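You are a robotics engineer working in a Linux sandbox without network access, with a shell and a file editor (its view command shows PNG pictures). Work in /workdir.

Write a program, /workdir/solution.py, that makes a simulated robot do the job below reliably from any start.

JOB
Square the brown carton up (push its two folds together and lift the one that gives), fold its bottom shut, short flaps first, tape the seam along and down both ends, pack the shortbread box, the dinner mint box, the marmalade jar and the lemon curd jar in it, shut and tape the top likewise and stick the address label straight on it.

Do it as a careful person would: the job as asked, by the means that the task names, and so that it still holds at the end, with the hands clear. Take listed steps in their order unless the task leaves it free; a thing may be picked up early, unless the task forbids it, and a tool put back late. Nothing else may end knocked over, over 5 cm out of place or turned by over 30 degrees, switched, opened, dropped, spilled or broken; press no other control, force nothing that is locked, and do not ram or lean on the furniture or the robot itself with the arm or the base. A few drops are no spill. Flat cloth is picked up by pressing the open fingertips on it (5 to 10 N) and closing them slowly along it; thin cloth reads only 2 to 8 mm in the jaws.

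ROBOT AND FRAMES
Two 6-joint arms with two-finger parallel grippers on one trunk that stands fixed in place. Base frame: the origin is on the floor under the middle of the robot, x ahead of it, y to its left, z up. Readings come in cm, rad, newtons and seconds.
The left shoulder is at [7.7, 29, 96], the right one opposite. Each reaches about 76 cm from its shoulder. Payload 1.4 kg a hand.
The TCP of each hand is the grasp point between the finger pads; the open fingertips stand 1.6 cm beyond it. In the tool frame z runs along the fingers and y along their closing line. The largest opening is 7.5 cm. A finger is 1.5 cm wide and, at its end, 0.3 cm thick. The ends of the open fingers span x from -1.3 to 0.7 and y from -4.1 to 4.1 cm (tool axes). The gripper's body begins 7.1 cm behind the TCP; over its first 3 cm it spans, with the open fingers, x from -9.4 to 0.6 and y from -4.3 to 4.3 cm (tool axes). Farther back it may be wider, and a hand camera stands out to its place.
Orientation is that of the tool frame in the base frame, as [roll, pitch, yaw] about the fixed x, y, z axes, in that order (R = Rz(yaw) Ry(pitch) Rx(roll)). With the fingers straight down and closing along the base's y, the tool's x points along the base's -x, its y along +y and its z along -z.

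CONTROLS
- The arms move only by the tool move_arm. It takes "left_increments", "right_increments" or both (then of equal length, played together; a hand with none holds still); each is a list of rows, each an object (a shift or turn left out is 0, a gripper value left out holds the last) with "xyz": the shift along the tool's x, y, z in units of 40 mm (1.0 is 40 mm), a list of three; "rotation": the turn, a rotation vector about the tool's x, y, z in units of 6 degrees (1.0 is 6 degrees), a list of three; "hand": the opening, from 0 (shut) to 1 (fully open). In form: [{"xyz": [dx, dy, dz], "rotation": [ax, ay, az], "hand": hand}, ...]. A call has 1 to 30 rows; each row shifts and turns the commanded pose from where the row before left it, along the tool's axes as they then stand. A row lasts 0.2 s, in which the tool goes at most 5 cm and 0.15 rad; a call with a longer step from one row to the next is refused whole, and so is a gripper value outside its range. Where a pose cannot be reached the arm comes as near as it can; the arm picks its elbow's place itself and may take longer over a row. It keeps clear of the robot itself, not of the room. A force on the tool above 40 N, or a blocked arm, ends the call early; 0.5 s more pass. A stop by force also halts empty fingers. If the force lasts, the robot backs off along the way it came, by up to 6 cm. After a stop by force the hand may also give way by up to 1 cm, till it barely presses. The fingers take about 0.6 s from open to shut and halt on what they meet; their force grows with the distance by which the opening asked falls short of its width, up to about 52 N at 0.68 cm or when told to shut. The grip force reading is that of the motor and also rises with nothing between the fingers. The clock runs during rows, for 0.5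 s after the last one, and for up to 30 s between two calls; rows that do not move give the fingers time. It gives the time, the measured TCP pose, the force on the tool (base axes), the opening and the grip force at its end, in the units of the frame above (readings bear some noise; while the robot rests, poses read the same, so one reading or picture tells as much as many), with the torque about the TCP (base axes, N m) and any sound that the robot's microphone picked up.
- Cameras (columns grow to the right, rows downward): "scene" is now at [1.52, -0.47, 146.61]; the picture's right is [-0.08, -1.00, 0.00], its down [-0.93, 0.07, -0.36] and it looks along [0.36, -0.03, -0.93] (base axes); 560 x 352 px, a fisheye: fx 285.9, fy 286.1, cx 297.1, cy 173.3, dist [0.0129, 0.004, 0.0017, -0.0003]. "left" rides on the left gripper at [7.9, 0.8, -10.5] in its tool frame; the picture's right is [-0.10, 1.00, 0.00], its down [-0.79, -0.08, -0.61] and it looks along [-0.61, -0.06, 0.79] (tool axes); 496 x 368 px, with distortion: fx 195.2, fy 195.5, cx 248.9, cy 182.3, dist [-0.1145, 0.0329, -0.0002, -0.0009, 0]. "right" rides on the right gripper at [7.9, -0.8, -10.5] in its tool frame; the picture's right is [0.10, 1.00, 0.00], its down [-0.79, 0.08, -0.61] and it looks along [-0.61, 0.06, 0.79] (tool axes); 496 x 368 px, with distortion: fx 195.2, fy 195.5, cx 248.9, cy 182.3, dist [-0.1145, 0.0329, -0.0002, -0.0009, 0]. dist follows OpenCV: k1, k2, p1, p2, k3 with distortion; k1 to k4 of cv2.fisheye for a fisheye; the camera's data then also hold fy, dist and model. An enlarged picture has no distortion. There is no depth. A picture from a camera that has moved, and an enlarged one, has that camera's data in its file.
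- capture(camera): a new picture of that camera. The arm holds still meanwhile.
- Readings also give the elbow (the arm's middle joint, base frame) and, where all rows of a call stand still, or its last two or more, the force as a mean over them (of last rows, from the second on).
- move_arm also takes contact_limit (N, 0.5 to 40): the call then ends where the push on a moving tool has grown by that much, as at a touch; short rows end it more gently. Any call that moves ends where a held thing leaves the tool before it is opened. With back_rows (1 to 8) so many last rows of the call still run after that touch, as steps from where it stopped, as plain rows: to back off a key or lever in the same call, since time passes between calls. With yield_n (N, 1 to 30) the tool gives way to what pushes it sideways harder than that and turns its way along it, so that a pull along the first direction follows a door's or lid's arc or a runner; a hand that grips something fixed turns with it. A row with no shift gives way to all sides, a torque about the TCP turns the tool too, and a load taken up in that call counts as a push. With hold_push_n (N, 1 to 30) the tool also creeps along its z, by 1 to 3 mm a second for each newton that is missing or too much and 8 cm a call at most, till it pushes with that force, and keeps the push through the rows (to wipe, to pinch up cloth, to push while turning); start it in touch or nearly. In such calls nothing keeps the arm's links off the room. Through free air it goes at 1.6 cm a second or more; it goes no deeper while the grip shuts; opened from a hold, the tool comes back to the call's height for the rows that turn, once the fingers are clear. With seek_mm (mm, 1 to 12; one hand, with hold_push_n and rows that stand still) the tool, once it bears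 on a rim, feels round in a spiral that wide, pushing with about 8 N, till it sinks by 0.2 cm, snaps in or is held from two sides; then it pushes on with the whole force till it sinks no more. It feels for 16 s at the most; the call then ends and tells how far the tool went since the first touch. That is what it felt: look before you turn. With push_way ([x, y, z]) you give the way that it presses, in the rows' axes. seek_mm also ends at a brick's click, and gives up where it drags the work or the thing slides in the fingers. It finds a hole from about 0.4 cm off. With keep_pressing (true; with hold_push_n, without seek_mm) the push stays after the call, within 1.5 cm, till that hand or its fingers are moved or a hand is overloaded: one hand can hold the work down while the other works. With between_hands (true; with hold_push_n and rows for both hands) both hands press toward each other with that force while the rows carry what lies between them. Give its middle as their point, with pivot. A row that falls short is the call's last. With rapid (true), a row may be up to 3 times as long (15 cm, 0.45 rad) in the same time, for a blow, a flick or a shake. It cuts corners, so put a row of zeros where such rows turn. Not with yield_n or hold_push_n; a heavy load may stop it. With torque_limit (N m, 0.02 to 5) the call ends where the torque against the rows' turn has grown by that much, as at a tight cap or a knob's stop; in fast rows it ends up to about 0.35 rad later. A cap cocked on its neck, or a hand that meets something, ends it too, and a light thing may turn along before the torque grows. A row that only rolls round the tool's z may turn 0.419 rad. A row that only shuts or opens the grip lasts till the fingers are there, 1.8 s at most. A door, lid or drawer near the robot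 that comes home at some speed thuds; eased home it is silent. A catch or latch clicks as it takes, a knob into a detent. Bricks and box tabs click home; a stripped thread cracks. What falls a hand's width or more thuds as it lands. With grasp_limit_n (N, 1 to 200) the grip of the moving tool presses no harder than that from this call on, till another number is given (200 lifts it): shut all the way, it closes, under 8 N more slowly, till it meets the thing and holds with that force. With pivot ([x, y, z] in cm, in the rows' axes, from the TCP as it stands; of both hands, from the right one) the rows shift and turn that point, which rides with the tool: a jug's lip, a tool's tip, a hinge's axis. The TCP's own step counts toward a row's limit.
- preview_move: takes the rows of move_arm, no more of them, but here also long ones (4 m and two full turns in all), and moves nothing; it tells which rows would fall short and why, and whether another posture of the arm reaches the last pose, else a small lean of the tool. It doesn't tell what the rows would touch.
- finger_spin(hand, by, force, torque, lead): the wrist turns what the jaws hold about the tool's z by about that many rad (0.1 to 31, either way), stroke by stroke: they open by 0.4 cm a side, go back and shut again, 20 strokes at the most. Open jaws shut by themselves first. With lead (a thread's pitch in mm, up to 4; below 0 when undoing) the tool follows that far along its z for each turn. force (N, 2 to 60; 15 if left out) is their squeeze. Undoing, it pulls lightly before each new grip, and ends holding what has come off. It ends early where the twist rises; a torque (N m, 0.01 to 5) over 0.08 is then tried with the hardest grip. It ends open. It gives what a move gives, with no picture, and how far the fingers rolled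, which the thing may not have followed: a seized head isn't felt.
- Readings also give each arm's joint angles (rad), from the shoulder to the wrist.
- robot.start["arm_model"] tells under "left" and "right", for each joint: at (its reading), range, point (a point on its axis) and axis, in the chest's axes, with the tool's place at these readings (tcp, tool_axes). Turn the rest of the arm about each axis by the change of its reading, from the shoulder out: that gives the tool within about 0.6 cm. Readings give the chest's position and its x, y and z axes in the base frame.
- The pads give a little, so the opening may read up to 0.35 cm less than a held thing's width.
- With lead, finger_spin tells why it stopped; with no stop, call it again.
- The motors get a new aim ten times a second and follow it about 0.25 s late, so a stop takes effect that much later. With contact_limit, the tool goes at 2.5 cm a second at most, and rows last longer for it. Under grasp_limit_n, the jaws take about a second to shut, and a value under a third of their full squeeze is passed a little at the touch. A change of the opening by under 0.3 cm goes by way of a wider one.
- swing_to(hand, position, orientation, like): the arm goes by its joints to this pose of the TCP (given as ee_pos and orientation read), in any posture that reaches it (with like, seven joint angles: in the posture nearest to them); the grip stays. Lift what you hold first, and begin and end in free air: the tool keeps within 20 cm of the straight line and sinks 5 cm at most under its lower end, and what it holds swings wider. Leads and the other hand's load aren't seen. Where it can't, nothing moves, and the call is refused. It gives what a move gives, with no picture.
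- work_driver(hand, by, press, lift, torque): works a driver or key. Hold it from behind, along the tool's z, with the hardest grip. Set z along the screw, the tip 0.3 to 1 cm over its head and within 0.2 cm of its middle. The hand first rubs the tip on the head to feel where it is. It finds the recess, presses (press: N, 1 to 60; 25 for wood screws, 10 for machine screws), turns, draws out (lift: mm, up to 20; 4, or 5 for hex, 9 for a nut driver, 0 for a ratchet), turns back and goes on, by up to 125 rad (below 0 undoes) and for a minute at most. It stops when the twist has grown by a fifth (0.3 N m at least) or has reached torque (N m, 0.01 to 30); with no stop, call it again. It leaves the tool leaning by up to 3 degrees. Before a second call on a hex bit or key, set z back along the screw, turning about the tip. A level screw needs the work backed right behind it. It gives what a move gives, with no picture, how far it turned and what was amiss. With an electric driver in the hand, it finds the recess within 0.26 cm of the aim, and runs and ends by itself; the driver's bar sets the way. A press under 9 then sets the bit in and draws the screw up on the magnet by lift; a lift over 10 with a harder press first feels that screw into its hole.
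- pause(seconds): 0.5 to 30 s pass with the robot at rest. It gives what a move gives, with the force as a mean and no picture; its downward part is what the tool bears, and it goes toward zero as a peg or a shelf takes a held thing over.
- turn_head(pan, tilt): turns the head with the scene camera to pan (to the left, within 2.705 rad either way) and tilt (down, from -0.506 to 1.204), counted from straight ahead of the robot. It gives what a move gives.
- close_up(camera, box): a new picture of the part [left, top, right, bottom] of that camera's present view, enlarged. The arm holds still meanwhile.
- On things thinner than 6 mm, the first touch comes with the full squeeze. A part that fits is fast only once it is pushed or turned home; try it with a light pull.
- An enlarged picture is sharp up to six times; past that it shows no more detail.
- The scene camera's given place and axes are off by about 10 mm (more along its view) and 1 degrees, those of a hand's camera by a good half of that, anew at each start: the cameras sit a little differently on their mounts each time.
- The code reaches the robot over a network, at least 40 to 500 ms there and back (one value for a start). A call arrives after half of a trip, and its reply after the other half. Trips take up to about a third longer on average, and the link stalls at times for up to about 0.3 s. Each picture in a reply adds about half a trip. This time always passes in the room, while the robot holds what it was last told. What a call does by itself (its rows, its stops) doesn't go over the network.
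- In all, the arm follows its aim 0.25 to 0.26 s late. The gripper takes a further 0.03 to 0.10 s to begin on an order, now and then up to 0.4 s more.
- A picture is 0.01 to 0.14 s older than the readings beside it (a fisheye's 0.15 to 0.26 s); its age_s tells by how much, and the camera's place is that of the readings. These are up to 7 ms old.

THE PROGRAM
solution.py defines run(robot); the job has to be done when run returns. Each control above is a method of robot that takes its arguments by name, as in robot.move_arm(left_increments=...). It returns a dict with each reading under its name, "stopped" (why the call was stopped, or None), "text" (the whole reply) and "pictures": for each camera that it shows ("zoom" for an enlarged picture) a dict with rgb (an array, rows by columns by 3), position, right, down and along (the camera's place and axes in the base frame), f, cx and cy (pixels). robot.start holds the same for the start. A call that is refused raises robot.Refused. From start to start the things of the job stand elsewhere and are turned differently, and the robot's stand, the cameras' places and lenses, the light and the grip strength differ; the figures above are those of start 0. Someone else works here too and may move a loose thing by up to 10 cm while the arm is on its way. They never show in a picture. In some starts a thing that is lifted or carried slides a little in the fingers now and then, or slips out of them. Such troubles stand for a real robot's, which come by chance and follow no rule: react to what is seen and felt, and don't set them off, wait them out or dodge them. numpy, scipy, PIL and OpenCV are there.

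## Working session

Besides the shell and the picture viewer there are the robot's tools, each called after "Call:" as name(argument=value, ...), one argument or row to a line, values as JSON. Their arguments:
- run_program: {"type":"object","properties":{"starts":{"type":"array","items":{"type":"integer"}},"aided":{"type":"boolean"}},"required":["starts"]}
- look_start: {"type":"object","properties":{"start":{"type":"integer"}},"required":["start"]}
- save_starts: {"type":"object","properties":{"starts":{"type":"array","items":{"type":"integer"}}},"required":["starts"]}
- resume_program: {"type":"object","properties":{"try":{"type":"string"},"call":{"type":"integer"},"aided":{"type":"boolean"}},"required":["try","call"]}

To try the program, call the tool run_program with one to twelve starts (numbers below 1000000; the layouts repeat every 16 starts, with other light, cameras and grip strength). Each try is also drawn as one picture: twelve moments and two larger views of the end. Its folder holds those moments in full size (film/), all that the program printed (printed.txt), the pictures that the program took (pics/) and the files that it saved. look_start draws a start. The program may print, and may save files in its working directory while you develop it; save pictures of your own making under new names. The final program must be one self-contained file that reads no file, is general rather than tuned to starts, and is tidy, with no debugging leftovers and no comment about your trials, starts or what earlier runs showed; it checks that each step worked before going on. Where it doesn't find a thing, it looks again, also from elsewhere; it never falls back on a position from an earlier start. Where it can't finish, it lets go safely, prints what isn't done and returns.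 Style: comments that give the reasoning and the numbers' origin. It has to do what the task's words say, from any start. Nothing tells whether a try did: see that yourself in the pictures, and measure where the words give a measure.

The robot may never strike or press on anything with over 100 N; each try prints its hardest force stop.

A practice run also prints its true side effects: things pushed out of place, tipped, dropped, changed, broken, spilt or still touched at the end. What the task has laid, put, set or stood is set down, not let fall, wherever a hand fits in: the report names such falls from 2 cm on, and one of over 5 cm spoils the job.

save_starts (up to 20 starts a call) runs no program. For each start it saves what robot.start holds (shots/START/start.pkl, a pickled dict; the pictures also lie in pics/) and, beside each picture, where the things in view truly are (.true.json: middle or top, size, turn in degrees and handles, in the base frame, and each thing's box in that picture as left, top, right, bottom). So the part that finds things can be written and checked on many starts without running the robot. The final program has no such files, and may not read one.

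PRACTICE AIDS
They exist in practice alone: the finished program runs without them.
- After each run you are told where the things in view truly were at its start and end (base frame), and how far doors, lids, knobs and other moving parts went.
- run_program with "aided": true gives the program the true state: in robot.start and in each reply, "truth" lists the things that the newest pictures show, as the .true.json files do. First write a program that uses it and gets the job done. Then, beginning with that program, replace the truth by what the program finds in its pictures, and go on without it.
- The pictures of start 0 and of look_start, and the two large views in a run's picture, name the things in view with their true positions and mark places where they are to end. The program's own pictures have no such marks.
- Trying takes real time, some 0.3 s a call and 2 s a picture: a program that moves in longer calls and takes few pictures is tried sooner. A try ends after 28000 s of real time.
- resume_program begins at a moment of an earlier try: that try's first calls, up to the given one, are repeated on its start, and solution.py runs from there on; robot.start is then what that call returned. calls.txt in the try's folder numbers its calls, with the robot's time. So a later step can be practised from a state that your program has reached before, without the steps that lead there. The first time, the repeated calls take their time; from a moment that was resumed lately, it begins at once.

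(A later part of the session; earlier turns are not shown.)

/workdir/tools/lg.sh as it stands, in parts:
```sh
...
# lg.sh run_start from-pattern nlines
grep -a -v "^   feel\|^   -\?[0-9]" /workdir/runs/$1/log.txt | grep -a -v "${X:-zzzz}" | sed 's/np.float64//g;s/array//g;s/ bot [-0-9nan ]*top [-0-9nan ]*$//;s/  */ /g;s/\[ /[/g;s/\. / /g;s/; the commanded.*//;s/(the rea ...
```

```bash
cd /workdir; grep -a "RESULT\|STOP\|label below\|label grip" runs/079_start*/log.txt | sed 's#runs/079_##; s#/log.txt##' | cut -c1-200
```

```text
start13:label grip 2 48 [-11.8  11.8  89.4]
start13:label below 1.0 [-0.3  0.3  0. ] [-0.1  0.2 -0.4]
start13:RESULT 1 (0.4, 2.0) 81.5 [  8.9  -0.4 -14.3]
start13:label grip 2 48 [-11.8  11.8  89.4]
start13:label below 0.97 [-0.3  0.3  0. ] [ 0.1  0.2 -0.2]
start13:RESULT 1 (0.4, 1.5) 81.5 [  8.8  -0.5 -13.9]
start13:label grip 2 48 [-11.8  11.8  89.4]
start13:label below 0.97 [-0.3  0.3 -0. ] [ 0.2  0.2 -0.2]
start13:RESULT 1 (0.4, 1.0) 90.7 [ 3.4 -0.3 -4.3]
start15:label grip 2 48 [-11.8  11.8  89.4]
start15:label below 0.98 [-0.1  0.4 -0.5] [-0.   0.3 -0.2]
start15:RESULT 2 (1.0, -0.2) 90.6 [ 2.3 -0.4 -2.9]
start2:label grip 2 48 [-11.8  11.8  89.4]
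start2:label below 0.97 [ 0.   0.3 -0.6] [ 0.2  0.2 -0. ]
start2:RESULT 1 (0.4, 2.0) 81.5 [  8.    1.8 -13.9]
start2:label grip 2 48 [-11.8  11.8  89.4]
start2:label below 0.97 [ 0.   0.3 -0.6] [0.1 0.3 0. ]
start2:RESULT 1 (0.4, 1.5) 91.1 [ 3.2  0.5 -3.8]
start26:label grip 2 48 [-11.8  11.8  89.4]
start26:label below 0.97 [-0.1  0.8 -0.2] [ 0.1  0.2 -0.1]
start26:RESULT 1 (0.4, 2.0) 81.5 [  8.8  -0.8 -14.3]
start26:label grip 2 48 [-11.8  11.8  89.4]
start26:label below 0.98 [-0.1  0.8 -0.2] [ 0.   0.3 -0.2]
start26:RESULT 1 (0.4, 1.5) 81.5 [  8.7  -0.9 -13.7]
start26:label grip 2 48 [-11.8  11.8  89.4]
start26:label below 0.97 [-0.1  0.8 -0.2] [-0.   0.1 -0.3]
start26:STOP 37 stopped in row 2 (right hand): the force on the tool passed its limit at 40 N (t [0.0, 0.0]
start26:RESULT 1 (0.4, 1.0) 90.5 [ 3.3 -0.8 -3.9]
start27:label grip 2 48 [-11.8  11.8  89.4]
start27:label below 0.98 [ 0.  -0.  -0.1] [-0.   0.1 -0.3]
start27:RESULT 2 (1.0, -0.2) 90.6 [ 1.8 -0.  -2.8]
start3:label grip 2 48 [-11.8  11.8  89.4]
start3:label below 0.98 [-0.   0.6 -1. ] [ 0.   0.1 -0.1]
start3:RESULT 1 (0.4, 2.0) 81.5 [  8.6   0.3 -13.3]
start3:label grip 2 48 [-11.8  11.8  89.4]
start3:label below 0.98 [-0.   0.6 -1. ] [ 0.1  0.1 -0.1]
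start3:RESULT 1 (0.4, 1.5) 81.5 [  8.5   0.2 -12.8]
start3:label grip 2 48 [-11.8  11.8  89.4]
start3:label below 1.0 [ 0.   0.6 -1. ] [ 0.1 -0.   0.1]
start3:RESULT 1 (0.4, 1.0) 91.0 [ 2.9 -0.1 -3. ]
start5:label grip 2 48 [-11.8  11.8  89.4]
start5:label below 0.99 [-0.3  0.3  0.8] [-0.   0.2 -0.2]
start5:RESULT 0 (-1.0, 0.4) 81.5 [ 10.   -2.5 -13.5]
start5:label grip 2 48 [-11.8  11.8  89.4]
start5:label below 0.98 [-0.3  0.3  0.8] [-0.   0.1 -0.1]
start5:RESULT 0 (-0.6, 0.4) 81.5 [  9.6  -2.5 -13.7]
start5:label grip 2 48 [-11.8  11.8  89.4]
start5:label below 0.98 [-0.3  0.3  0.8] [-0.  -0.  -0.2]
start5:RESULT 0 (-0.2, 0.4) 90.4 [ 3.3 -0.6 -4.7]
start6:label grip 2 48 [-11.8  11.8  89.4]
start6:label below 0.98 [-0.1  0.2  0.3] [-0.1  0.2 -0.4]
start6:RESULT 1 (0.4, 2.0) 81.5 [  8.7  -0.3 -14.6]
start6:label grip 2 48 [-11.8  11.8  89.4]
start6:label below 0.97 [-0.   0.1  0.3] [-0.   0.2 -0.2]
start6:RESULT 1 (0.4, 1.5) 81.5 [  8.6  -0.1 -14.2]
start6:label grip 2 48 [-11.8  11.8  89.4]
start6:label below 0.97 [-0.1  0.1  0.3] [-0.   0.  -0.2]
start6:RESULT 1 (0.4, 1.0) 81.5 [  8.5  -0.2 -13.8]
start6:label grip 2 48 [-11.8  11.8  89.4]
start6:label below 0.97 [-0.   0.1  0.3] [-0.1  0.1 -0.2]
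start6:RESULT 1 (0.4, 0.4) 90.6 [ 3.1  0.  -4. ]
start7:label grip 2 48 [-11.8  11.8  89.4]
start7:label below 0.98 [-0.2  0.3 -0.2] [-0.   0.1 -0.2]
start7:RESULT 1 (0.4, 2.0) 81.5 [  7.8   2.9 -14.1]
start7:label grip 2 48 [-11.8  11.8  89.4]
start7:label below 0.98 [-0.2  0.3 -0.3] [ 0.1  0.2 -0.1]
start7:RESULT 1 (0.4, 1.5) 91.5 [ 2.8  1.1 -3.6]
start8:label grip 2 48 [-11.8  11.8  89.4]
start8:label below 0.97 [-0.1  0.4 -0.3] [-0.   0.1 -0.2]
start8:RESULT 0 (-1.0, 0.4) 81.5 [ 10.   -0.9 -12.6]
start8:label grip 2 48 [-11.8  11.8  89.4]
start8:label below 0.98 [-0.1  0.4 -0.3] [-0.   0.3 -0.3]
start8:RESULT 0 (-0.6, 0.4) 81.5 [  9.7  -1.1 -12.5]
start8:label grip 2 48 [-11.8  11.8  89.4]
start8:label below 0.97 [-0.1  0.4 -0.3] [-0.1  0.3 -0.2]
start8:RESULT 0 (-0.2, 0.4) 81.5 [  9.3  -1.2 -12.6]
start8:label grip 2 48 [-11.8  11.8  89.4]
start8:label below 0.98 [-0.1  0.4 -0.3] [ 0.   0.2 -0.1]
start8:RESULT 0 (0.4, 0.4) 90.6 [ 3.1 -0.3 -3.6]
```

```bash
cd /workdir; cat s3/g_4label.py; cat tmp/x_lab.py; grep -n "LABEL" s3/d_things.py; wc -l s3/*.py
```

```text
    # ------------------------------------------------------------ the label

    def label_grip(self):
        """The room (cm) that the right hand has to pinch the label's overhang, its tilt, and how it is
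        turned from there: as level and as straight on as the things in front of the feeder allow."""
        mid, way = self.poses['label'][0], self.poses['label'][1][:, 0]
        gauge, options = self.room.gauge(ignore=['label']), []
        for tilt, skew, side in product((68, 58, 48), (0, 15, -15, 30, -30, 45, -45), (90, -90)):
            turn = rot(Z, side) @ rot(Y, skew)
            R, spare = camera_out(way, tilt) @ turn, 2.5
            for back in (0, 4):
                q, slack = solve('right', mid - way * LABEL_PINCH - R @ (TIP + Z * back), R)
                spare = min(spare, 15 * slack.min(), gauge(spheres('right', q, 4.5)).min())
            if min(solve('right', *self.laying_pose(turn, slope))[1].min() for slope in (58, 10)) > 0.05:
                options.append((spare + (tilt - 68) / 30 - abs(skew) / 40, spare, tilt, turn))
        return max(options, key=first, default=(-9, -9, 0, I3))[1:]

    def held_end(self, slope):
        """Where the fingertips hold the label when its free end is at its place on the near half of the top."""
        c = self.c
        return c.at(LABEL[0] / 2, LABEL_PLACE, 0.7) + (Z * sin(slope) - c.u * cos(slope)) * (2 * LABEL_PINCH + 1.5)

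    def laying_pose(self, turn, slope, shift=ZERO, lean=I3):
        R = lean @ camera_out(self.c.u, 44) @ turn
        return self.held_end(slope) + shift - R @ TIP, R

    def clear_feeder(self):
        """The carton is higher than the feeder. If it leaves the hand no room there, slide it aside."""
        was, room, options = self.c, self.label_grip()[0], []
        if room < 0.9:
            for c in self.spots(was, was.mid[:2], work_turn)[:160:3]:
                self.place_carton(c)
                options.append((min(self.label_grip()[0], 1.3), c))
            self.place_carton(was)
            good = max([k for k, _ in options] + [room])
            if good > room + 0.4:
                self.bring_carton(lambda: [c for k, c in options if k > good - 0.2], 0)
                self.rest()

    def peel_label(self):
        """Pinch the label's overhang and lift it off its feeder."""
        b = self.b
        self.clear_feeder()
        spare, tilt, turn = self.label_grip()
        note('label grip', spare, tilt, np.degrees(rvec(turn)))
        mid, axes = self.poses['label']
        way = axes[:, 0]
        R = camera_out(way, tilt) @ turn
        q = reach('right', mid - way * LABEL_PINCH, R, TIP)
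        b.travel({'right': offset('right', q, -R[:, 2] * 4)}, 4.5)
        support, seen, _ = self.eye.label(mid, axes, 'right')
        lag = tool_pose('right', b.told['right'])[0] - b.pose('right')[0]
        note('label below', support, seen - mid, lag)
        expect(support > 0.4 and norm(seen - mid) < 3.5, 'the label is not before the fingers')
        # Tips that are too high only bend the label up; too low, the upper one meets the feeder.
        q = offset('right', q, seen - mid + lag + way * LABEL_AIM[0] + Z * LABEL_AIM[1])
        b.move({'right': [offset('right', q, -R[:, 2] * k) for k in (4, 2, 0)]}, speed=5)
        self.label_turn = turn
        for gap in (1.5, 0, 0):
            with suppress(Stopped):
                b.grip('right', gap, grasp_limit_n=200)
        b.move({'right': [offset('right', q, Z * z - way * z / 3) for z in (2, 5, 9, 13)]}, speed=8)

    def take_label(self):
        """Hold the label 3 cm over its place. If it is gone from the feeder, an earlier pinch has got it."""
        b = self.b
        if self.label_turn is None or self.eye.confirm('label', *self.poses['label'])[0] > 0.55:
            self.see('label')
            self.peel_label()
        b.load['right'] = carried(np.array([(0, 0, z, 3.5) for z in (4, 9)]), ZERO, self.label_turn.T @ rot(Z, 90))
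        try:
            b.travel({'right': reach('right', *self.laying_pose(self.label_turn, 58, Z * 3))})
        finally:
            b.load['right'] = None
        expect(self.see_held_label(58)[0] > 0.4, 'the label is not in the hand')

    def see_held_label(self, slope):
        along = self.c.u * cos(slope) - Z * sin(slope)
        guess = self.held_end(slope) + Z * 3 + along * LABEL_PINCH
        found = self.eye.label(guess, frame(cross(along, cross(Z, along)), along))
        note('label held', found[0], found[1] - guess, math.degrees(math.asin(-found[2][2, 0])), azimuth(found[2][:, 1]) - 90 - azimuth(self.c.u))
        return found

    def stick_label(self):
        """Set the label's free end down first, then lower the held end along its arc. The left hand
        presses it on, so that it leaves the right one's finger, and dabs it down all along."""
        self.see_carton()
        self.attempt(self.take_label, tries=4)
        b, c, turn = self.b, self.c, self.label_turn
        slope, shift, lean = 58, ZERO, I3
        for _ in range(2):
            support, mid, axes = self.see_held_label(slope)
            if support > 0.5:
                shift = shift + self.held_end(slope) + Z * 3 - (mid - axes[:, 0] * LABEL_PINCH)
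                lean = rmat(cross(axes[:, 1], cross(Z, c.u))) @ lean
                slope = np.clip(math.degrees(math.asin(-axes[2, 0])), 45, 70)
            b.move({'right': [reach('right', *self.laying_pose(turn, slope, shift + Z * 3, lean))]}, speed=6)
        b.move({'right': [reach('right', *self.laying_pose(turn, a, shift, lean)) for a in np.linspace(slope, 10, 5)]}, speed=5)

        def dab(u):
            q = fit_pose('left', c.at(u, LABEL_PLACE, 0.7), TIP, camera_out(-c.u, 40), weight=np.array([8 * c.u, c.w, 3 * Z]))[0]
            return [offset('left', q, Z * 2.2), q, pressing('left', q, -Z * 7)]

        b.travel({'left': offset('left', dab(3.5)[0], Z * 2)}, 4)
        b.move({'left': dab(3.5)}, speed=6)
        b.grip('right', 1.2)
        b.move({'right': [offset('right', b.told['right'], by) for by in (-c.u * 2.5, Z * 4 - c.u * 7)]}, speed=5)
        self.rest(['right'])
        b.move({'left': dab(3.5)[1::-1] + [q for u in (1, -1.5, -4.3, 4.8) for d in [dab(u)] for q in d + d[::-1]]}, speed=8)
        self.rest()
        c = self.see_carton()
        support, mid, axes = self.eye.label(c.at(0, LABEL_PLACE, 0.7), c.axes)
        note('label end', support, (mid - c.at()) @ np.column_stack([c.u, c.w, Z]), azimuth(axes[:, 0]) - azimuth(c.u), b.robot.now.get('address label'))
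        expect(support > 0.4 and axes[:, 0] @ c.u > cos(8), 'the label is not seen straight on the carton')

def run(robot):
    job=Job(Count(robot)); job.survey(); b=job.b
    mode=int(abs(robot.start['left_ee_pos'][0])*100)%3
    for n in GOODS:
        pass
    def grip(self):
        mid, way = self.poses['label'][0], self.poses['label'][1][:, 0]
        gauge=self.room.gauge(ignore=['label']); opts=[]
        for tilt,skew in product((48,58,68),(15,0,-15,30)):
            turn=rot(Z,90)@rot(Y,skew); R=camera_out(way,tilt)@turn
            q,sl=solve('right',mid-way*LABEL_PINCH-R@TIP,R)
            if sl.min()>.1 and gauge(spheres('right',q,4.5)).min()>.8: return 2,tilt,turn
        raise Failed('no grip')
    Job.label_grip=grip
    aims={0:[(-1.0,.4),(-.6,.4),(-.2,.4),(.4,.4)],1:[(.4,2.0),(.4,1.5),(.4,1.0),(.4,.4)],2:[(1.0,-.2),(.7,.4),(.4,.4)]}[mode]
    for aim in aims:
        LABEL_AIM[:]=aim
        job.see('label'); job.peel_label()
        b.robot.capture(camera='scene'); t=b.robot.now.get('address label')
        note('RESULT',mode,aim,t and t['centre'][2], t and (V(*t['centre'])-b.point('right')))
        if t is None or t['centre'][2]>83: break
        job.rest()
95:LABEL, LABEL_Z, LABEL_PINCH = V(11.4, 7.6), TABLE + 7.5, 4.3
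96:LABEL_AIM = [0.4, 0.4]
97:LABEL_PLACE = -3.6  # from the seam
    86 s3/a_geom.py
   188 s3/b_kin.py
   201 s3/c_motion.py
   129 s3/d_things.py
   109 s3/dev.py
   206 s3/e_1see.py
   221 s3/e_2eye.py
    17 s3/e_3dry.py
    64 s3/e_truth.py
   546 s3/f_job.py
    67 s3/g_1flaps.py
   220 s3/g_2tape.py
   220 s3/g_3pack.py
   115 s3/g_4label.py
    31 s3/run.py
  2420 total
```

```bash
cd /workdir; cat s3/a_geom.py s3/b_kin.py s3/c_motion.py
```

```text
import math
from contextlib import suppress
from itertools import product

import cv2
import numpy as np
from scipy.optimize import least_squares

# ---------------------------------------------------------------- geometry
# Lengths are in cm and forces in N. Angles are in degrees, except for joints.

X, Y, Z = np.eye(3)
I3 = np.eye(3)
ZERO = np.zeros(3)
norm = np.linalg.norm


def V(*a):
    return np.array(a, float)


def unit(v):
    return v / norm(v)


def cross(a, b):
    return V(a[1] * b[2] - a[2] * b[1], a[2] * b[0] - a[0] * b[2], a[0] * b[1] - a[1] * b[0])


def sin(a):
    return math.sin(math.radians(a))


def cos(a):
    return math.cos(math.radians(a))


def wrap(a, period=360):
    return (a + period / 2) % period - period / 2


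def heading(a):
    """The level direction at azimuth a."""
    return V(cos(a), sin(a), 0)


def azimuth(v):
    return math.degrees(math.atan2(v[1], v[0]))


def rmat(v):
    """Rotation vector (rad) to matrix."""
    return cv2.Rodrigues(np.array(v, float))[0]


def rvec(R):
    """Matrix to rotation vector (rad), exact for small turns too."""
    v = V(R[2, 1] - R[1, 2], R[0, 2] - R[2, 0], R[1, 0] - R[0, 1]) / 2
    s, c = norm(v), (np.trace(R) - 1) / 2
    if c < -0.99:
        return cv2.Rodrigues(R)[0].ravel()
    return v * (math.atan2(s, c) / s if s > 1e-9 else 1.0)


def rot(axis, a):
    return rmat(unit(axis) * math.radians(a))


def frame(z, x):
    """The axes with the given z, and x as near the given one as can be."""
    z = unit(z)
    x = unit(x - z * (x @ z))
    return np.column_stack([x, cross(z, x), z])


DOWN = frame(-Z, -X)


class Failed(Exception):
    """A step could not be done."""



def expect(ok, otherwise):
    if not ok:
        raise Failed(otherwise)

# ---------------------------------------------------------------- the arms' model
# Link lengths and joint ranges are those of robot.start["arm_model"]. Its third
# joint is fixed, which leaves six: pan, three pitches, wrist yaw and roll.

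SIDE = {'left': 1, 'right': -1}
OTHER = {'left': 'right', 'right': 'left'}
LOW = V(-2.583, -1.536, 0.035, -1.536, 0.035, -2.059)
HIGH = V(3.019, 2.059, 3.054, 1.536, 3.107, 2.059)
UPPER, FORE, CRANK = 26.4, math.hypot(24.5, 6), math.atan2(6, 24.5)
WRIST = V(-4.4, 0, -16.63)          # where the yaw and roll axes meet, in tool axes
SPRING = V(80, 80, 80, 10, 10, 10)  # N m per rad by which a joint lags its command
TIP = V(0, 0, 1.5)
# On the fingers' sloping edge, which is level when they tilt by 40 degrees: a point 4 cm from
# the tip, and the point midway between tip and heel.
FINGER_EDGE, FINGER_BAR = V(-3.2, 0, -1.4), V(-5.05, 0, -2.05)


def solve(hand, p, R):
    """Joint angles for a TCP pose, and how far each is from its limit (rad, below 0 if past)."""
    s = SIDE[hand]
    w = p + R @ WRIST - V(6, 30 * s, 96)
    pan = math.atan2(w[1], w[0])
    ca, sa = math.cos(pan), math.sin(pan)
    (xx, _, zx), (xy, _, zy), (xz, _, zz) = ca * R[0] + sa * R[1], ca * R[1] - sa * R[0], R[2]
    yaw, pitch = math.asin(max(-1, min(1, zy))), math.atan2(-zx, -zz)
    ct, st, cb, sb = math.cos(pitch), math.sin(pitch), math.cos(yaw), math.sin(yaw)
    roll = math.atan2(-(st * sb * xx + cb * xy + ct * sb * xz), st * xz - ct * xx)
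    r, h = math.hypot(w[0], w[1]) - 2 + 7.4 * st, w[2] + 7.4 * ct
    d = math.hypot(r, h)
    bend = math.acos(max(-1, min(1, (d * d - UPPER ** 2 - FORE ** 2) / (2 * UPPER * FORE))))
    lift = math.atan2(r, h) - math.atan2(FORE * math.sin(bend), UPPER + FORE * math.cos(bend))
    elbow = bend + CRANK
    wrist = (pitch - lift - elbow) % (2 * math.pi) - math.pi
    q = V(-s * pan, lift, elbow, wrist, math.pi / 2 + s * yaw, s * roll)
    slack = np.minimum(q - LOW, HIGH - q)
    slack[2] = min(HIGH[2] - elbow, (UPPER + FORE - d) / 16)  # near straight, the elbow reads large false forces
    return q, slack


def links(hand, q):
    """Shoulder, elbow and wrist-pitch points, the last link's axes, and the TCP pose."""
    s = SIDE[hand]
    R = rmat((0, 0, -s * q[0]))
    shoulder = V(6, 30 * s, 96) + 2 * R[:, 0]
    elbow = shoulder + UPPER * (R @ V(math.sin(q[1]), 0, math.cos(q[1])))
    knuckle = elbow + R @ rmat((0, q[1] + q[2] - math.pi / 2, 0)) @ V(24.5, 0, 6)
    link = R @ rmat((0, q[1] + q[2] + q[3] - math.pi, 0))
    R = link @ rmat((s * (q[4] - math.pi / 2), 0, 0)) @ rmat((0, 0, s * q[5])) @ DOWN
    return shoulder, elbow, knuckle, link, knuckle - 7.4 * link[:, 2] - R @ WRIST, R


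def tool_pose(hand, q):
    return links(hand, q)[4:]


def jacobian(hand, q):
    """Tool shift (m) and turn (rad) per rad of each joint."""
    p, R = tool_pose(hand, q)
    moved = [tool_pose(hand, q + 1e-5 * e) for e in np.eye(6)]
    return np.array([np.r_[(p2 - p) / 100, rvec(R2 @ R.T)] for p2, R2 in moved]).T / 1e-5


def deflection(hand, q, force, at=TIP, torque=ZERO):
    """The joints are springs: so far they must be told beyond q to exert a force at a tool point."""
    arm = tool_pose(hand, q)[1] @ at / 100
    return jacobian(hand, q).T @ np.r_[force, torque + cross(arm, force)] / SPRING


# The gripper as spheres (x, y, z, radius) in tool axes. A finger is a triangular plate: its
# edge on the camera's side is straight, the other slopes back to a heel. It thickens outward
# from 0.3 cm at the tip to 2.8 cm at its root.
FINGER_XZ = [(0.4, 1.3), (-0.5, 1.3), (0.3, 0), (-1.5, 0.1), (0.1, -1.4), (-2.4, -1.1), (-1.2, -2.4),
             (-0.2, -3), (-3.5, -2.5), (-2.4, -3.9), (-4.6, -3.9), (-0.6, -4.7), (-6, -5.4),
             (-0.8, -6.2), (-3.2, -6), (-8.1, -6.4)]
FINGER = np.array([(x, r, z, r) for x, z in FINGER_XZ for r in [0.15 + 0.16 * (1.6 - z)]])
PALM = np.array([(x, y, -8.3, 1.3) for x in (-8.2, -5.7, -3.1, -0.6) for y in (-3.1, -1, 1, 3.1)]
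                + [(-4.4, 0, z, 3) for z in (-10.8, -13, -15)]
                + [(x, 0, -12, 0.7) for x in (-0.5, 1, 2.5, 4, 5.5)] + [(8.3, 0, -11.6, 2.1)])
N_FINGER = 2 * len(FINGER)


def spheres(hand, q, gap, load=None):
    """The whole arm as spheres in the base frame, the fingers first."""
    shoulder, elbow, knuckle, link, p, R = links(hand, q)
    finger = FINGER + (0, gap / 2, 0, 0)
    tool = np.vstack([finger, finger * (1, -1, 1, 1), PALM] + ([] if load is None else [load]))
    tool[:, :3] = p + tool[:, :3] @ R.T
    wrist = knuckle + np.array([(0, 0, 0), (0, 0, -5), (3.5, 0, -5), (6.5, 0, -5)]) @ link.T
    fore = elbow + np.outer(np.linspace(0, 0.85, 7), knuckle - elbow)
    upper = shoulder + np.outer(np.linspace(0.4, 0.85, 4), elbow - shoulder)
    return np.vstack([tool, np.c_[np.vstack([wrist, fore, upper]), np.full(15, 4.0)]])


class Room:
    """Named blocks (middle, axes, size) that the arms keep clear of."""

    def __init__(self):
        # The robot's own deck and the pole that carries its head.
        self.blocks = {'deck': (V(4.5, 0, 84), I3, V(24, 86, 10)), 'pole': (V(-4, 0, 120), I3, V(6, 6, 70))}

    def put(self, name, middle, axes, size):
        self.blocks[name] = (middle, axes, V(*size))

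    def has(self, prefix):
        return any(k.startswith(prefix) for k in self.blocks)

    def drop(self, prefix):
        self.blocks = {k: v for k, v in self.blocks.items() if not k.startswith(prefix)}

    def gauge(self, touch=(), ignore=(), others=None):
        """A function that gives each sphere's clearance. Fingers may meet the blocks in touch."""
        names = [k for k in self.blocks if not k.startswith(tuple(ignore))]
        middle, axes, size = (np.array([self.blocks[k][i] for k in names]) for i in range(3))
        free = np.array([k.startswith(tuple(touch)) for k in names])

        def clearance(s):
            d = np.abs((s[None, :, :3] - middle[:, None]) @ axes) - size[:, None] / 2
            d = norm(np.maximum(d, 0), axis=2) + np.minimum(d.max(2), 0)
            d[free, :N_FINGER] = 99
            d = d.min(0)
            if others is not None:
                d = np.minimum(d, (norm(s[:, None, :3] - others[:, :3], axis=2) - others[:, 3]).min(1))
            return d - s[:, 3]
        return clearance


def fit_pose(hand, point, at, R0, gauge=None, gap=0.0, weight=I3, room=1.0, spare=0.12, load=None):
    """The joint angles that put the tool point `at` on `point`, turned as near R0 as the joint
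    limits (with `spare` rad left) and the obstacles (with `room` cm left) allow. `weight` says
    how much a turn about each of its rows counts. Also returns the worst shortfall."""
    def state(v):
        R = rmat(v) @ R0
        q, slack = solve(hand, point - R @ at, R)
        short = [10 * np.maximum(0, spare - slack)]
        if gauge:
            short.append(np.maximum(0, room - gauge(spheres(hand, q, gap, load))))
        return q, np.concatenate(short)

    q, short = state(ZERO)
    if short.max() > 0:
        v = least_squares(lambda v: np.r_[weight @ v, 4 * state(v)[1]], ZERO, max_nfev=40, xtol=1e-4).x
        q, short = state(v)
    return q, short.max()


def find_path(hand, q0, q1, gauge, gap, load, room, rounds):
    """Way points in joint space from q0 to q1: straight if that is free, else by two random
    trees, shortened afterwards. A sphere that is nearer than `room` to something at either end
    may stay that near."""
    def clear(q):
        return gauge(spheres(hand, q, gap, load))

    c0, c1 = clear(q0), clear(q1)

    def free(q):
        near = [np.where(c < room, c - 0.25, room) + max(0, 6 * norm(q - e) - 2) for c, e in ((c0, q0), (c1, q1))]
        return q[2] > CRANK + 0.2 and np.all(clear(q) >= np.minimum(room, np.minimum(*near)))

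    def edge(a, b):
        n = int(np.abs((b - a) * V(50, 50, 45, 28, 22, 14)).sum() / 2) + 2
        order = sorted(range(1, n), key=lambda k: -(k & -k))
        return all(free(a + (b - a) * k / n) for k in order)

    if edge(q0, q1):
        return [q1]
    rng = np.random.default_rng(0)
    trees = [[[q0]], [[q1]]]
    for k in range(rounds):
        mine, theirs = trees[k % 2], trees[1 - k % 2]
        aim = np.clip(q0 + (q1 - q0) * rng.random() + rng.normal(0, 0.25 + k / 1500, 6), LOW + 0.1, HIGH - 0.1)
        branch = min(mine, key=lambda b: norm(b[-1] - aim))
        q = branch[-1] + (aim - branch[-1]) * min(1, rng.uniform(0.15, 0.7) / norm(aim - branch[-1]))
        if not (free(q) and edge(branch[-1], q)):
            continue
        mine.append(branch + [q])
        for meet in sorted(theirs, key=lambda b: norm(b[-1] - q))[:2]:
            if edge(q, meet[-1]):
                path = mine[-1] + meet[::-1]
                path = path[::-1] if k % 2 else path
                for _ in range(40):
                    u, v = sorted(rng.uniform(0, len(path) - 1, 2))
                    a, b = (path[int(w)] + (path[int(w) + 1] - path[int(w)]) * (w % 1) for w in (u, v))
                    if int(u) < int(v) and edge(a, b):
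                        path = path[:int(u) + 1] + [a, b] + path[int(v) + 1:]
                return path[1:]
    raise Failed(f'no free way for the {hand} arm')


# ---------------------------------------------------------------- moving

class Stopped(Failed):
    """A move ended early."""


def as_rows(poses):
    return [{'xyz': (R.T @ (p2 - p) / 4).tolist(), 'rotation': (np.degrees(rvec(R.T @ R2)) / 6).tolist()}
            for (p, R), (p2, R2) in zip(poses, poses[1:])]


def falls_short(reply):
    return 'short by' in reply['text'] or 'out of reach' in reply['text']


class Arms:
    """Both arms: what they read, what they were last told, and how to move them."""

    def __init__(self, robot):
        self.robot = robot
        self.last = robot.start
        self.room = Room()
        self.bias = dict.fromkeys(SIDE, ZERO)  # where the fingertips truly are, less where they read
        self.told = {h: self.joints(h) for h in SIDE}
        self.adrift = set()  # hands whose command is in doubt since a stop
        self.load = {h: None for h in SIDE}  # spheres of what a hand carries, in tool axes

    def pose(self, hand):
        r, p, y = self.last[hand + '_orientation']
        return self.last[hand + '_ee_pos'] + self.bias[hand], rmat(y * Z) @ rmat(p * Y) @ rmat(r * X)

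    def correct(self, hand, by):
        """Take note that the hand truly is further on than was thought."""
        p, R = tool_pose(hand, self.told[hand])
        self.bias[hand] = self.bias[hand] + by
        self.told[hand] = solve(hand, p + by, R)[0]

    def point(self, hand, at=TIP):
        p, R = self.pose(hand)
        return p + R @ at

    def joints(self, hand):
        return solve(hand, *self.pose(hand))[0]

    def gap(self, hand):
        return self.last[hand + '_finger_gap']

    def gauge(self, hand, touch=(), ignore=(), other=None):
        """Clearance from the room and from the other arm (as it stands, or at the joints given)."""
        o = OTHER[hand]
        q = self.joints(o) if other is None else other
        return self.room.gauge(touch, ignore, spheres(o, q, self.gap(o), self.load[o]))

    def move(self, ways, gaps=None, speed=15.0, rest=0, **options):
        """Play joint way points, {hand: [q, ...]}, with the hands in step, at a speed in cm/s.
        `gaps` gives finger openings in cm, {way point: opening}, each set as the hands leave for
        that way point (or after the last). `rest` rows at the end let things settle."""
        poses = {h: [tool_pose(h, self.told[h])] for h in ways}
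        here = {h: self.told[h] for h in ways}
        first_row = [0]
        step, turn = min(4.6, speed / 5), min(0.14, max(0.04, speed / 110))
        for k in range(max(len(w) for w in ways.values())):
            there = {h: w[min(k, len(w) - 1)] for h, w in ways.items()}
            n = 1
            while True:
                leg = {h: [tool_pose(h, here[h] + (there[h] - here[h]) * i / n) for i in range(n + 1)] for h in ways}
                worst = max(max(norm(b[0] - a[0]) / step, norm(rvec(a[1].T @ b[1])) / turn)
                            for v in leg.values() for a, b in zip(v, v[1:]))
                if worst <= 1:
                    break
                n = max(n + 1, int(n * worst))
            for h in ways:
                poses[h] += leg[h][1:]
            here = there
            first_row.append(first_row[-1] + n)
        rows = {h: as_rows(v + v[-1:] * rest) for h, v in poses.items()}
        for h in rows:
            for k, gap in (gaps or {}).items():
                rows[h][first_row[k]]['hand'] = min(1.0, (gap[h] if isinstance(gap, dict) else gap) / 7.5)
        for i in range(0, len(rows[h]), 30):
            self.last = self.robot.move_arm(**{h + '_increments': r[i:i + 30] for h, r in rows.items()}, **options)
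            if self.last['stopped'] or falls_short(self.last):
                # After a stop the robot aims both arms at where they stand.
                for h in SIDE if self.last['stopped'] else ways:
                    self.told[h] = self.joints(h)
                    self.adrift.add(h)
                raise Stopped(self.last['stopped'] or 'a pose is out of reach')
        self.told.update(here)

    def allowed(self, hand, way):
        """Whether the robot, which keeps its arms apart by its own measure, would go through these postures."""
        rows = as_rows([tool_pose(hand, q) for q in [self.told[hand]] + way])
        reply = self.robot.preview_move(**{hand + '_increments': rows})
        note('  preview', reply['text'][:200])
        return not falls_short(reply)

    def anchor(self, hand):
        """Rows are relative, so in free air after a stop the hand is told its pose outright."""
        p, R = tool_pose(hand, self.told[hand])
        angles = [math.atan2(R[2, 1], R[2, 2]), -math.asin(R[2, 0]), math.atan2(R[1, 0], R[0, 0])]
        with suppress(self.robot.Refused):
            self.last = self.robot.swing_to(hand=hand, position=(p - self.bias[hand]).tolist(), orientation=angles,
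                                            like=np.insert(self.told[hand], 2, 0).tolist())
            self.adrift.discard(hand)
        note('anchor', hand, self.pose(hand)[0] - p, self.adrift)

    def grip(self, hand, gap, **options):
        self.move({hand: [self.told[hand]]}, {0: gap}, rest=2, **options)

    def shift(self, shifts, **options):
        """Move hands straight on, {hand: vector}, from where they stand, which lets off any push."""
        self.move({h: line(h, self.joints(h), by) for h, by in shifts.items()}, **options)

    def feel(self, starts, way, far, step=0.4):
        """From postures {hand: q}, step each hand along a direction till it lags: it has met something.
        The force reading is too coarse for a light touch, but the joints give, and that shows."""
        self.move({h: [offset(h, q, -way * step), q] for h, q in starts.items()}, speed=8)
        origin = {h: self.point(h) @ way for h in starts}
        for k in range(1, int(far / step) + 1):
            self.move({h: [offset(h, starts[h], way * step * k)] for h in origin}, speed=5)
            note('   feel', k, [round(step * k - self.point(h) @ way + o, 2) for h, o in origin.items()])
            origin = {h: o for h, o in origin.items() if step * k - (self.point(h) @ way - o) < 0.5}
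            if not origin:
                return
        expect(False, 'nothing was felt where it should be')

    def travel(self, goals, gap=None, speed=23.0):
        """Go to postures, {hand: q}, round whatever is in the way. Fingers that are to narrow do
        so at the start; those that are to widen do so at the end."""
        def path(h, other):
            task = h, self.told[h], goals[h], self.gauge(h, other=other), self.gap(h), self.load[h]
            with suppress(Failed):
                return find_path(*task, 3.5, 200)
            return find_path(*task, 2.0, 1500)

        def go(ways):
            if gap is None:
                self.move(ways, None, speed)
            else:
                last = gap if isinstance(gap, dict) else dict.fromkeys(ways, gap)
                narrow = {h: min(last[h], self.gap(h)) for h in ways}
                self.move(ways, {0: narrow, max(len(w) for w in ways.values()): last}, speed,
                          rest=1 + 2 * any(last[h] > narrow[h] + 0.5 for h in ways))
            for h in self.adrift & set(ways):
                self.anchor(h)

        if len(goals) == 2:
            ways = {h: path(h, goals[OTHER[h]]) for h in goals}
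            if self.apart(ways):
                return go(ways)
        # One at a time, first the hand whose goal is further from the other arm.
        for h in sorted(goals, key=lambda h: -self.gauge(h, ignore=tuple(self.room.blocks)[1:])(
                spheres(h, goals[h], self.gap(h))).min()):
            go({h: path(h, None)})

    def apart(self, ways):
        """Whether the arms stay 3.5 cm apart when both ways are played in step."""
        for k in np.arange(0, max(len(w) for w in ways.values()), 0.1):
            a, b = (spheres(h, w[0] + (w[1] - w[0]) * (k % 1), self.gap(h), self.load[h]) for h in ways
                    for w in [([self.told[h]] + ways[h] + ways[h][-1:] * 99)[int(k):]])
            if (norm(a[:, None, :3] - b[:, :3], axis=2) - a[:, 3:] - b[:, 3]).min() < 3.5:
                return False
        return True


def reach(hand, p, R, at=ZERO):
    """Joints for a pose of a tool point, leaning the tool where a joint would hit its limit."""
    q, short = fit_pose(hand, p + R @ (TIP - at), TIP, R, spare=0.05)
    if short > 0.3:
        raise Failed(f'the {hand} arm cannot reach {np.round(p)}')
    return q


def offset(hand, q, by):
    p, R = tool_pose(hand, q)
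    return reach(hand, p + by, R)


def line(hand, q, by):
    """Way points that take the tool straight on from the pose at q."""
    n = int(norm(by) / 3) + 1
    return [offset(hand, q, by * k / n) for k in range(1, n + 1)]


def camera_in(way, tilt):
    """Fingers tilted from straight down toward a level direction, the camera on that side."""
    return frame(way * sin(tilt) - Z * cos(tilt), way * cos(tilt) + Z * sin(tilt))


def camera_out(way, tilt):
    """The same with the camera on the other side."""
    return camera_in(way, tilt) @ rot(Z, 180)


def pressing(hand, q, force, at=TIP, torque=ZERO):
    """The command that holds the arm at q while it exerts a force."""
    q = np.clip(q + deflection(hand, q, force, at, torque), LOW + 0.03, HIGH - 0.03)
    q[2] = max(q[2], CRANK + 0.12)
    return q
```

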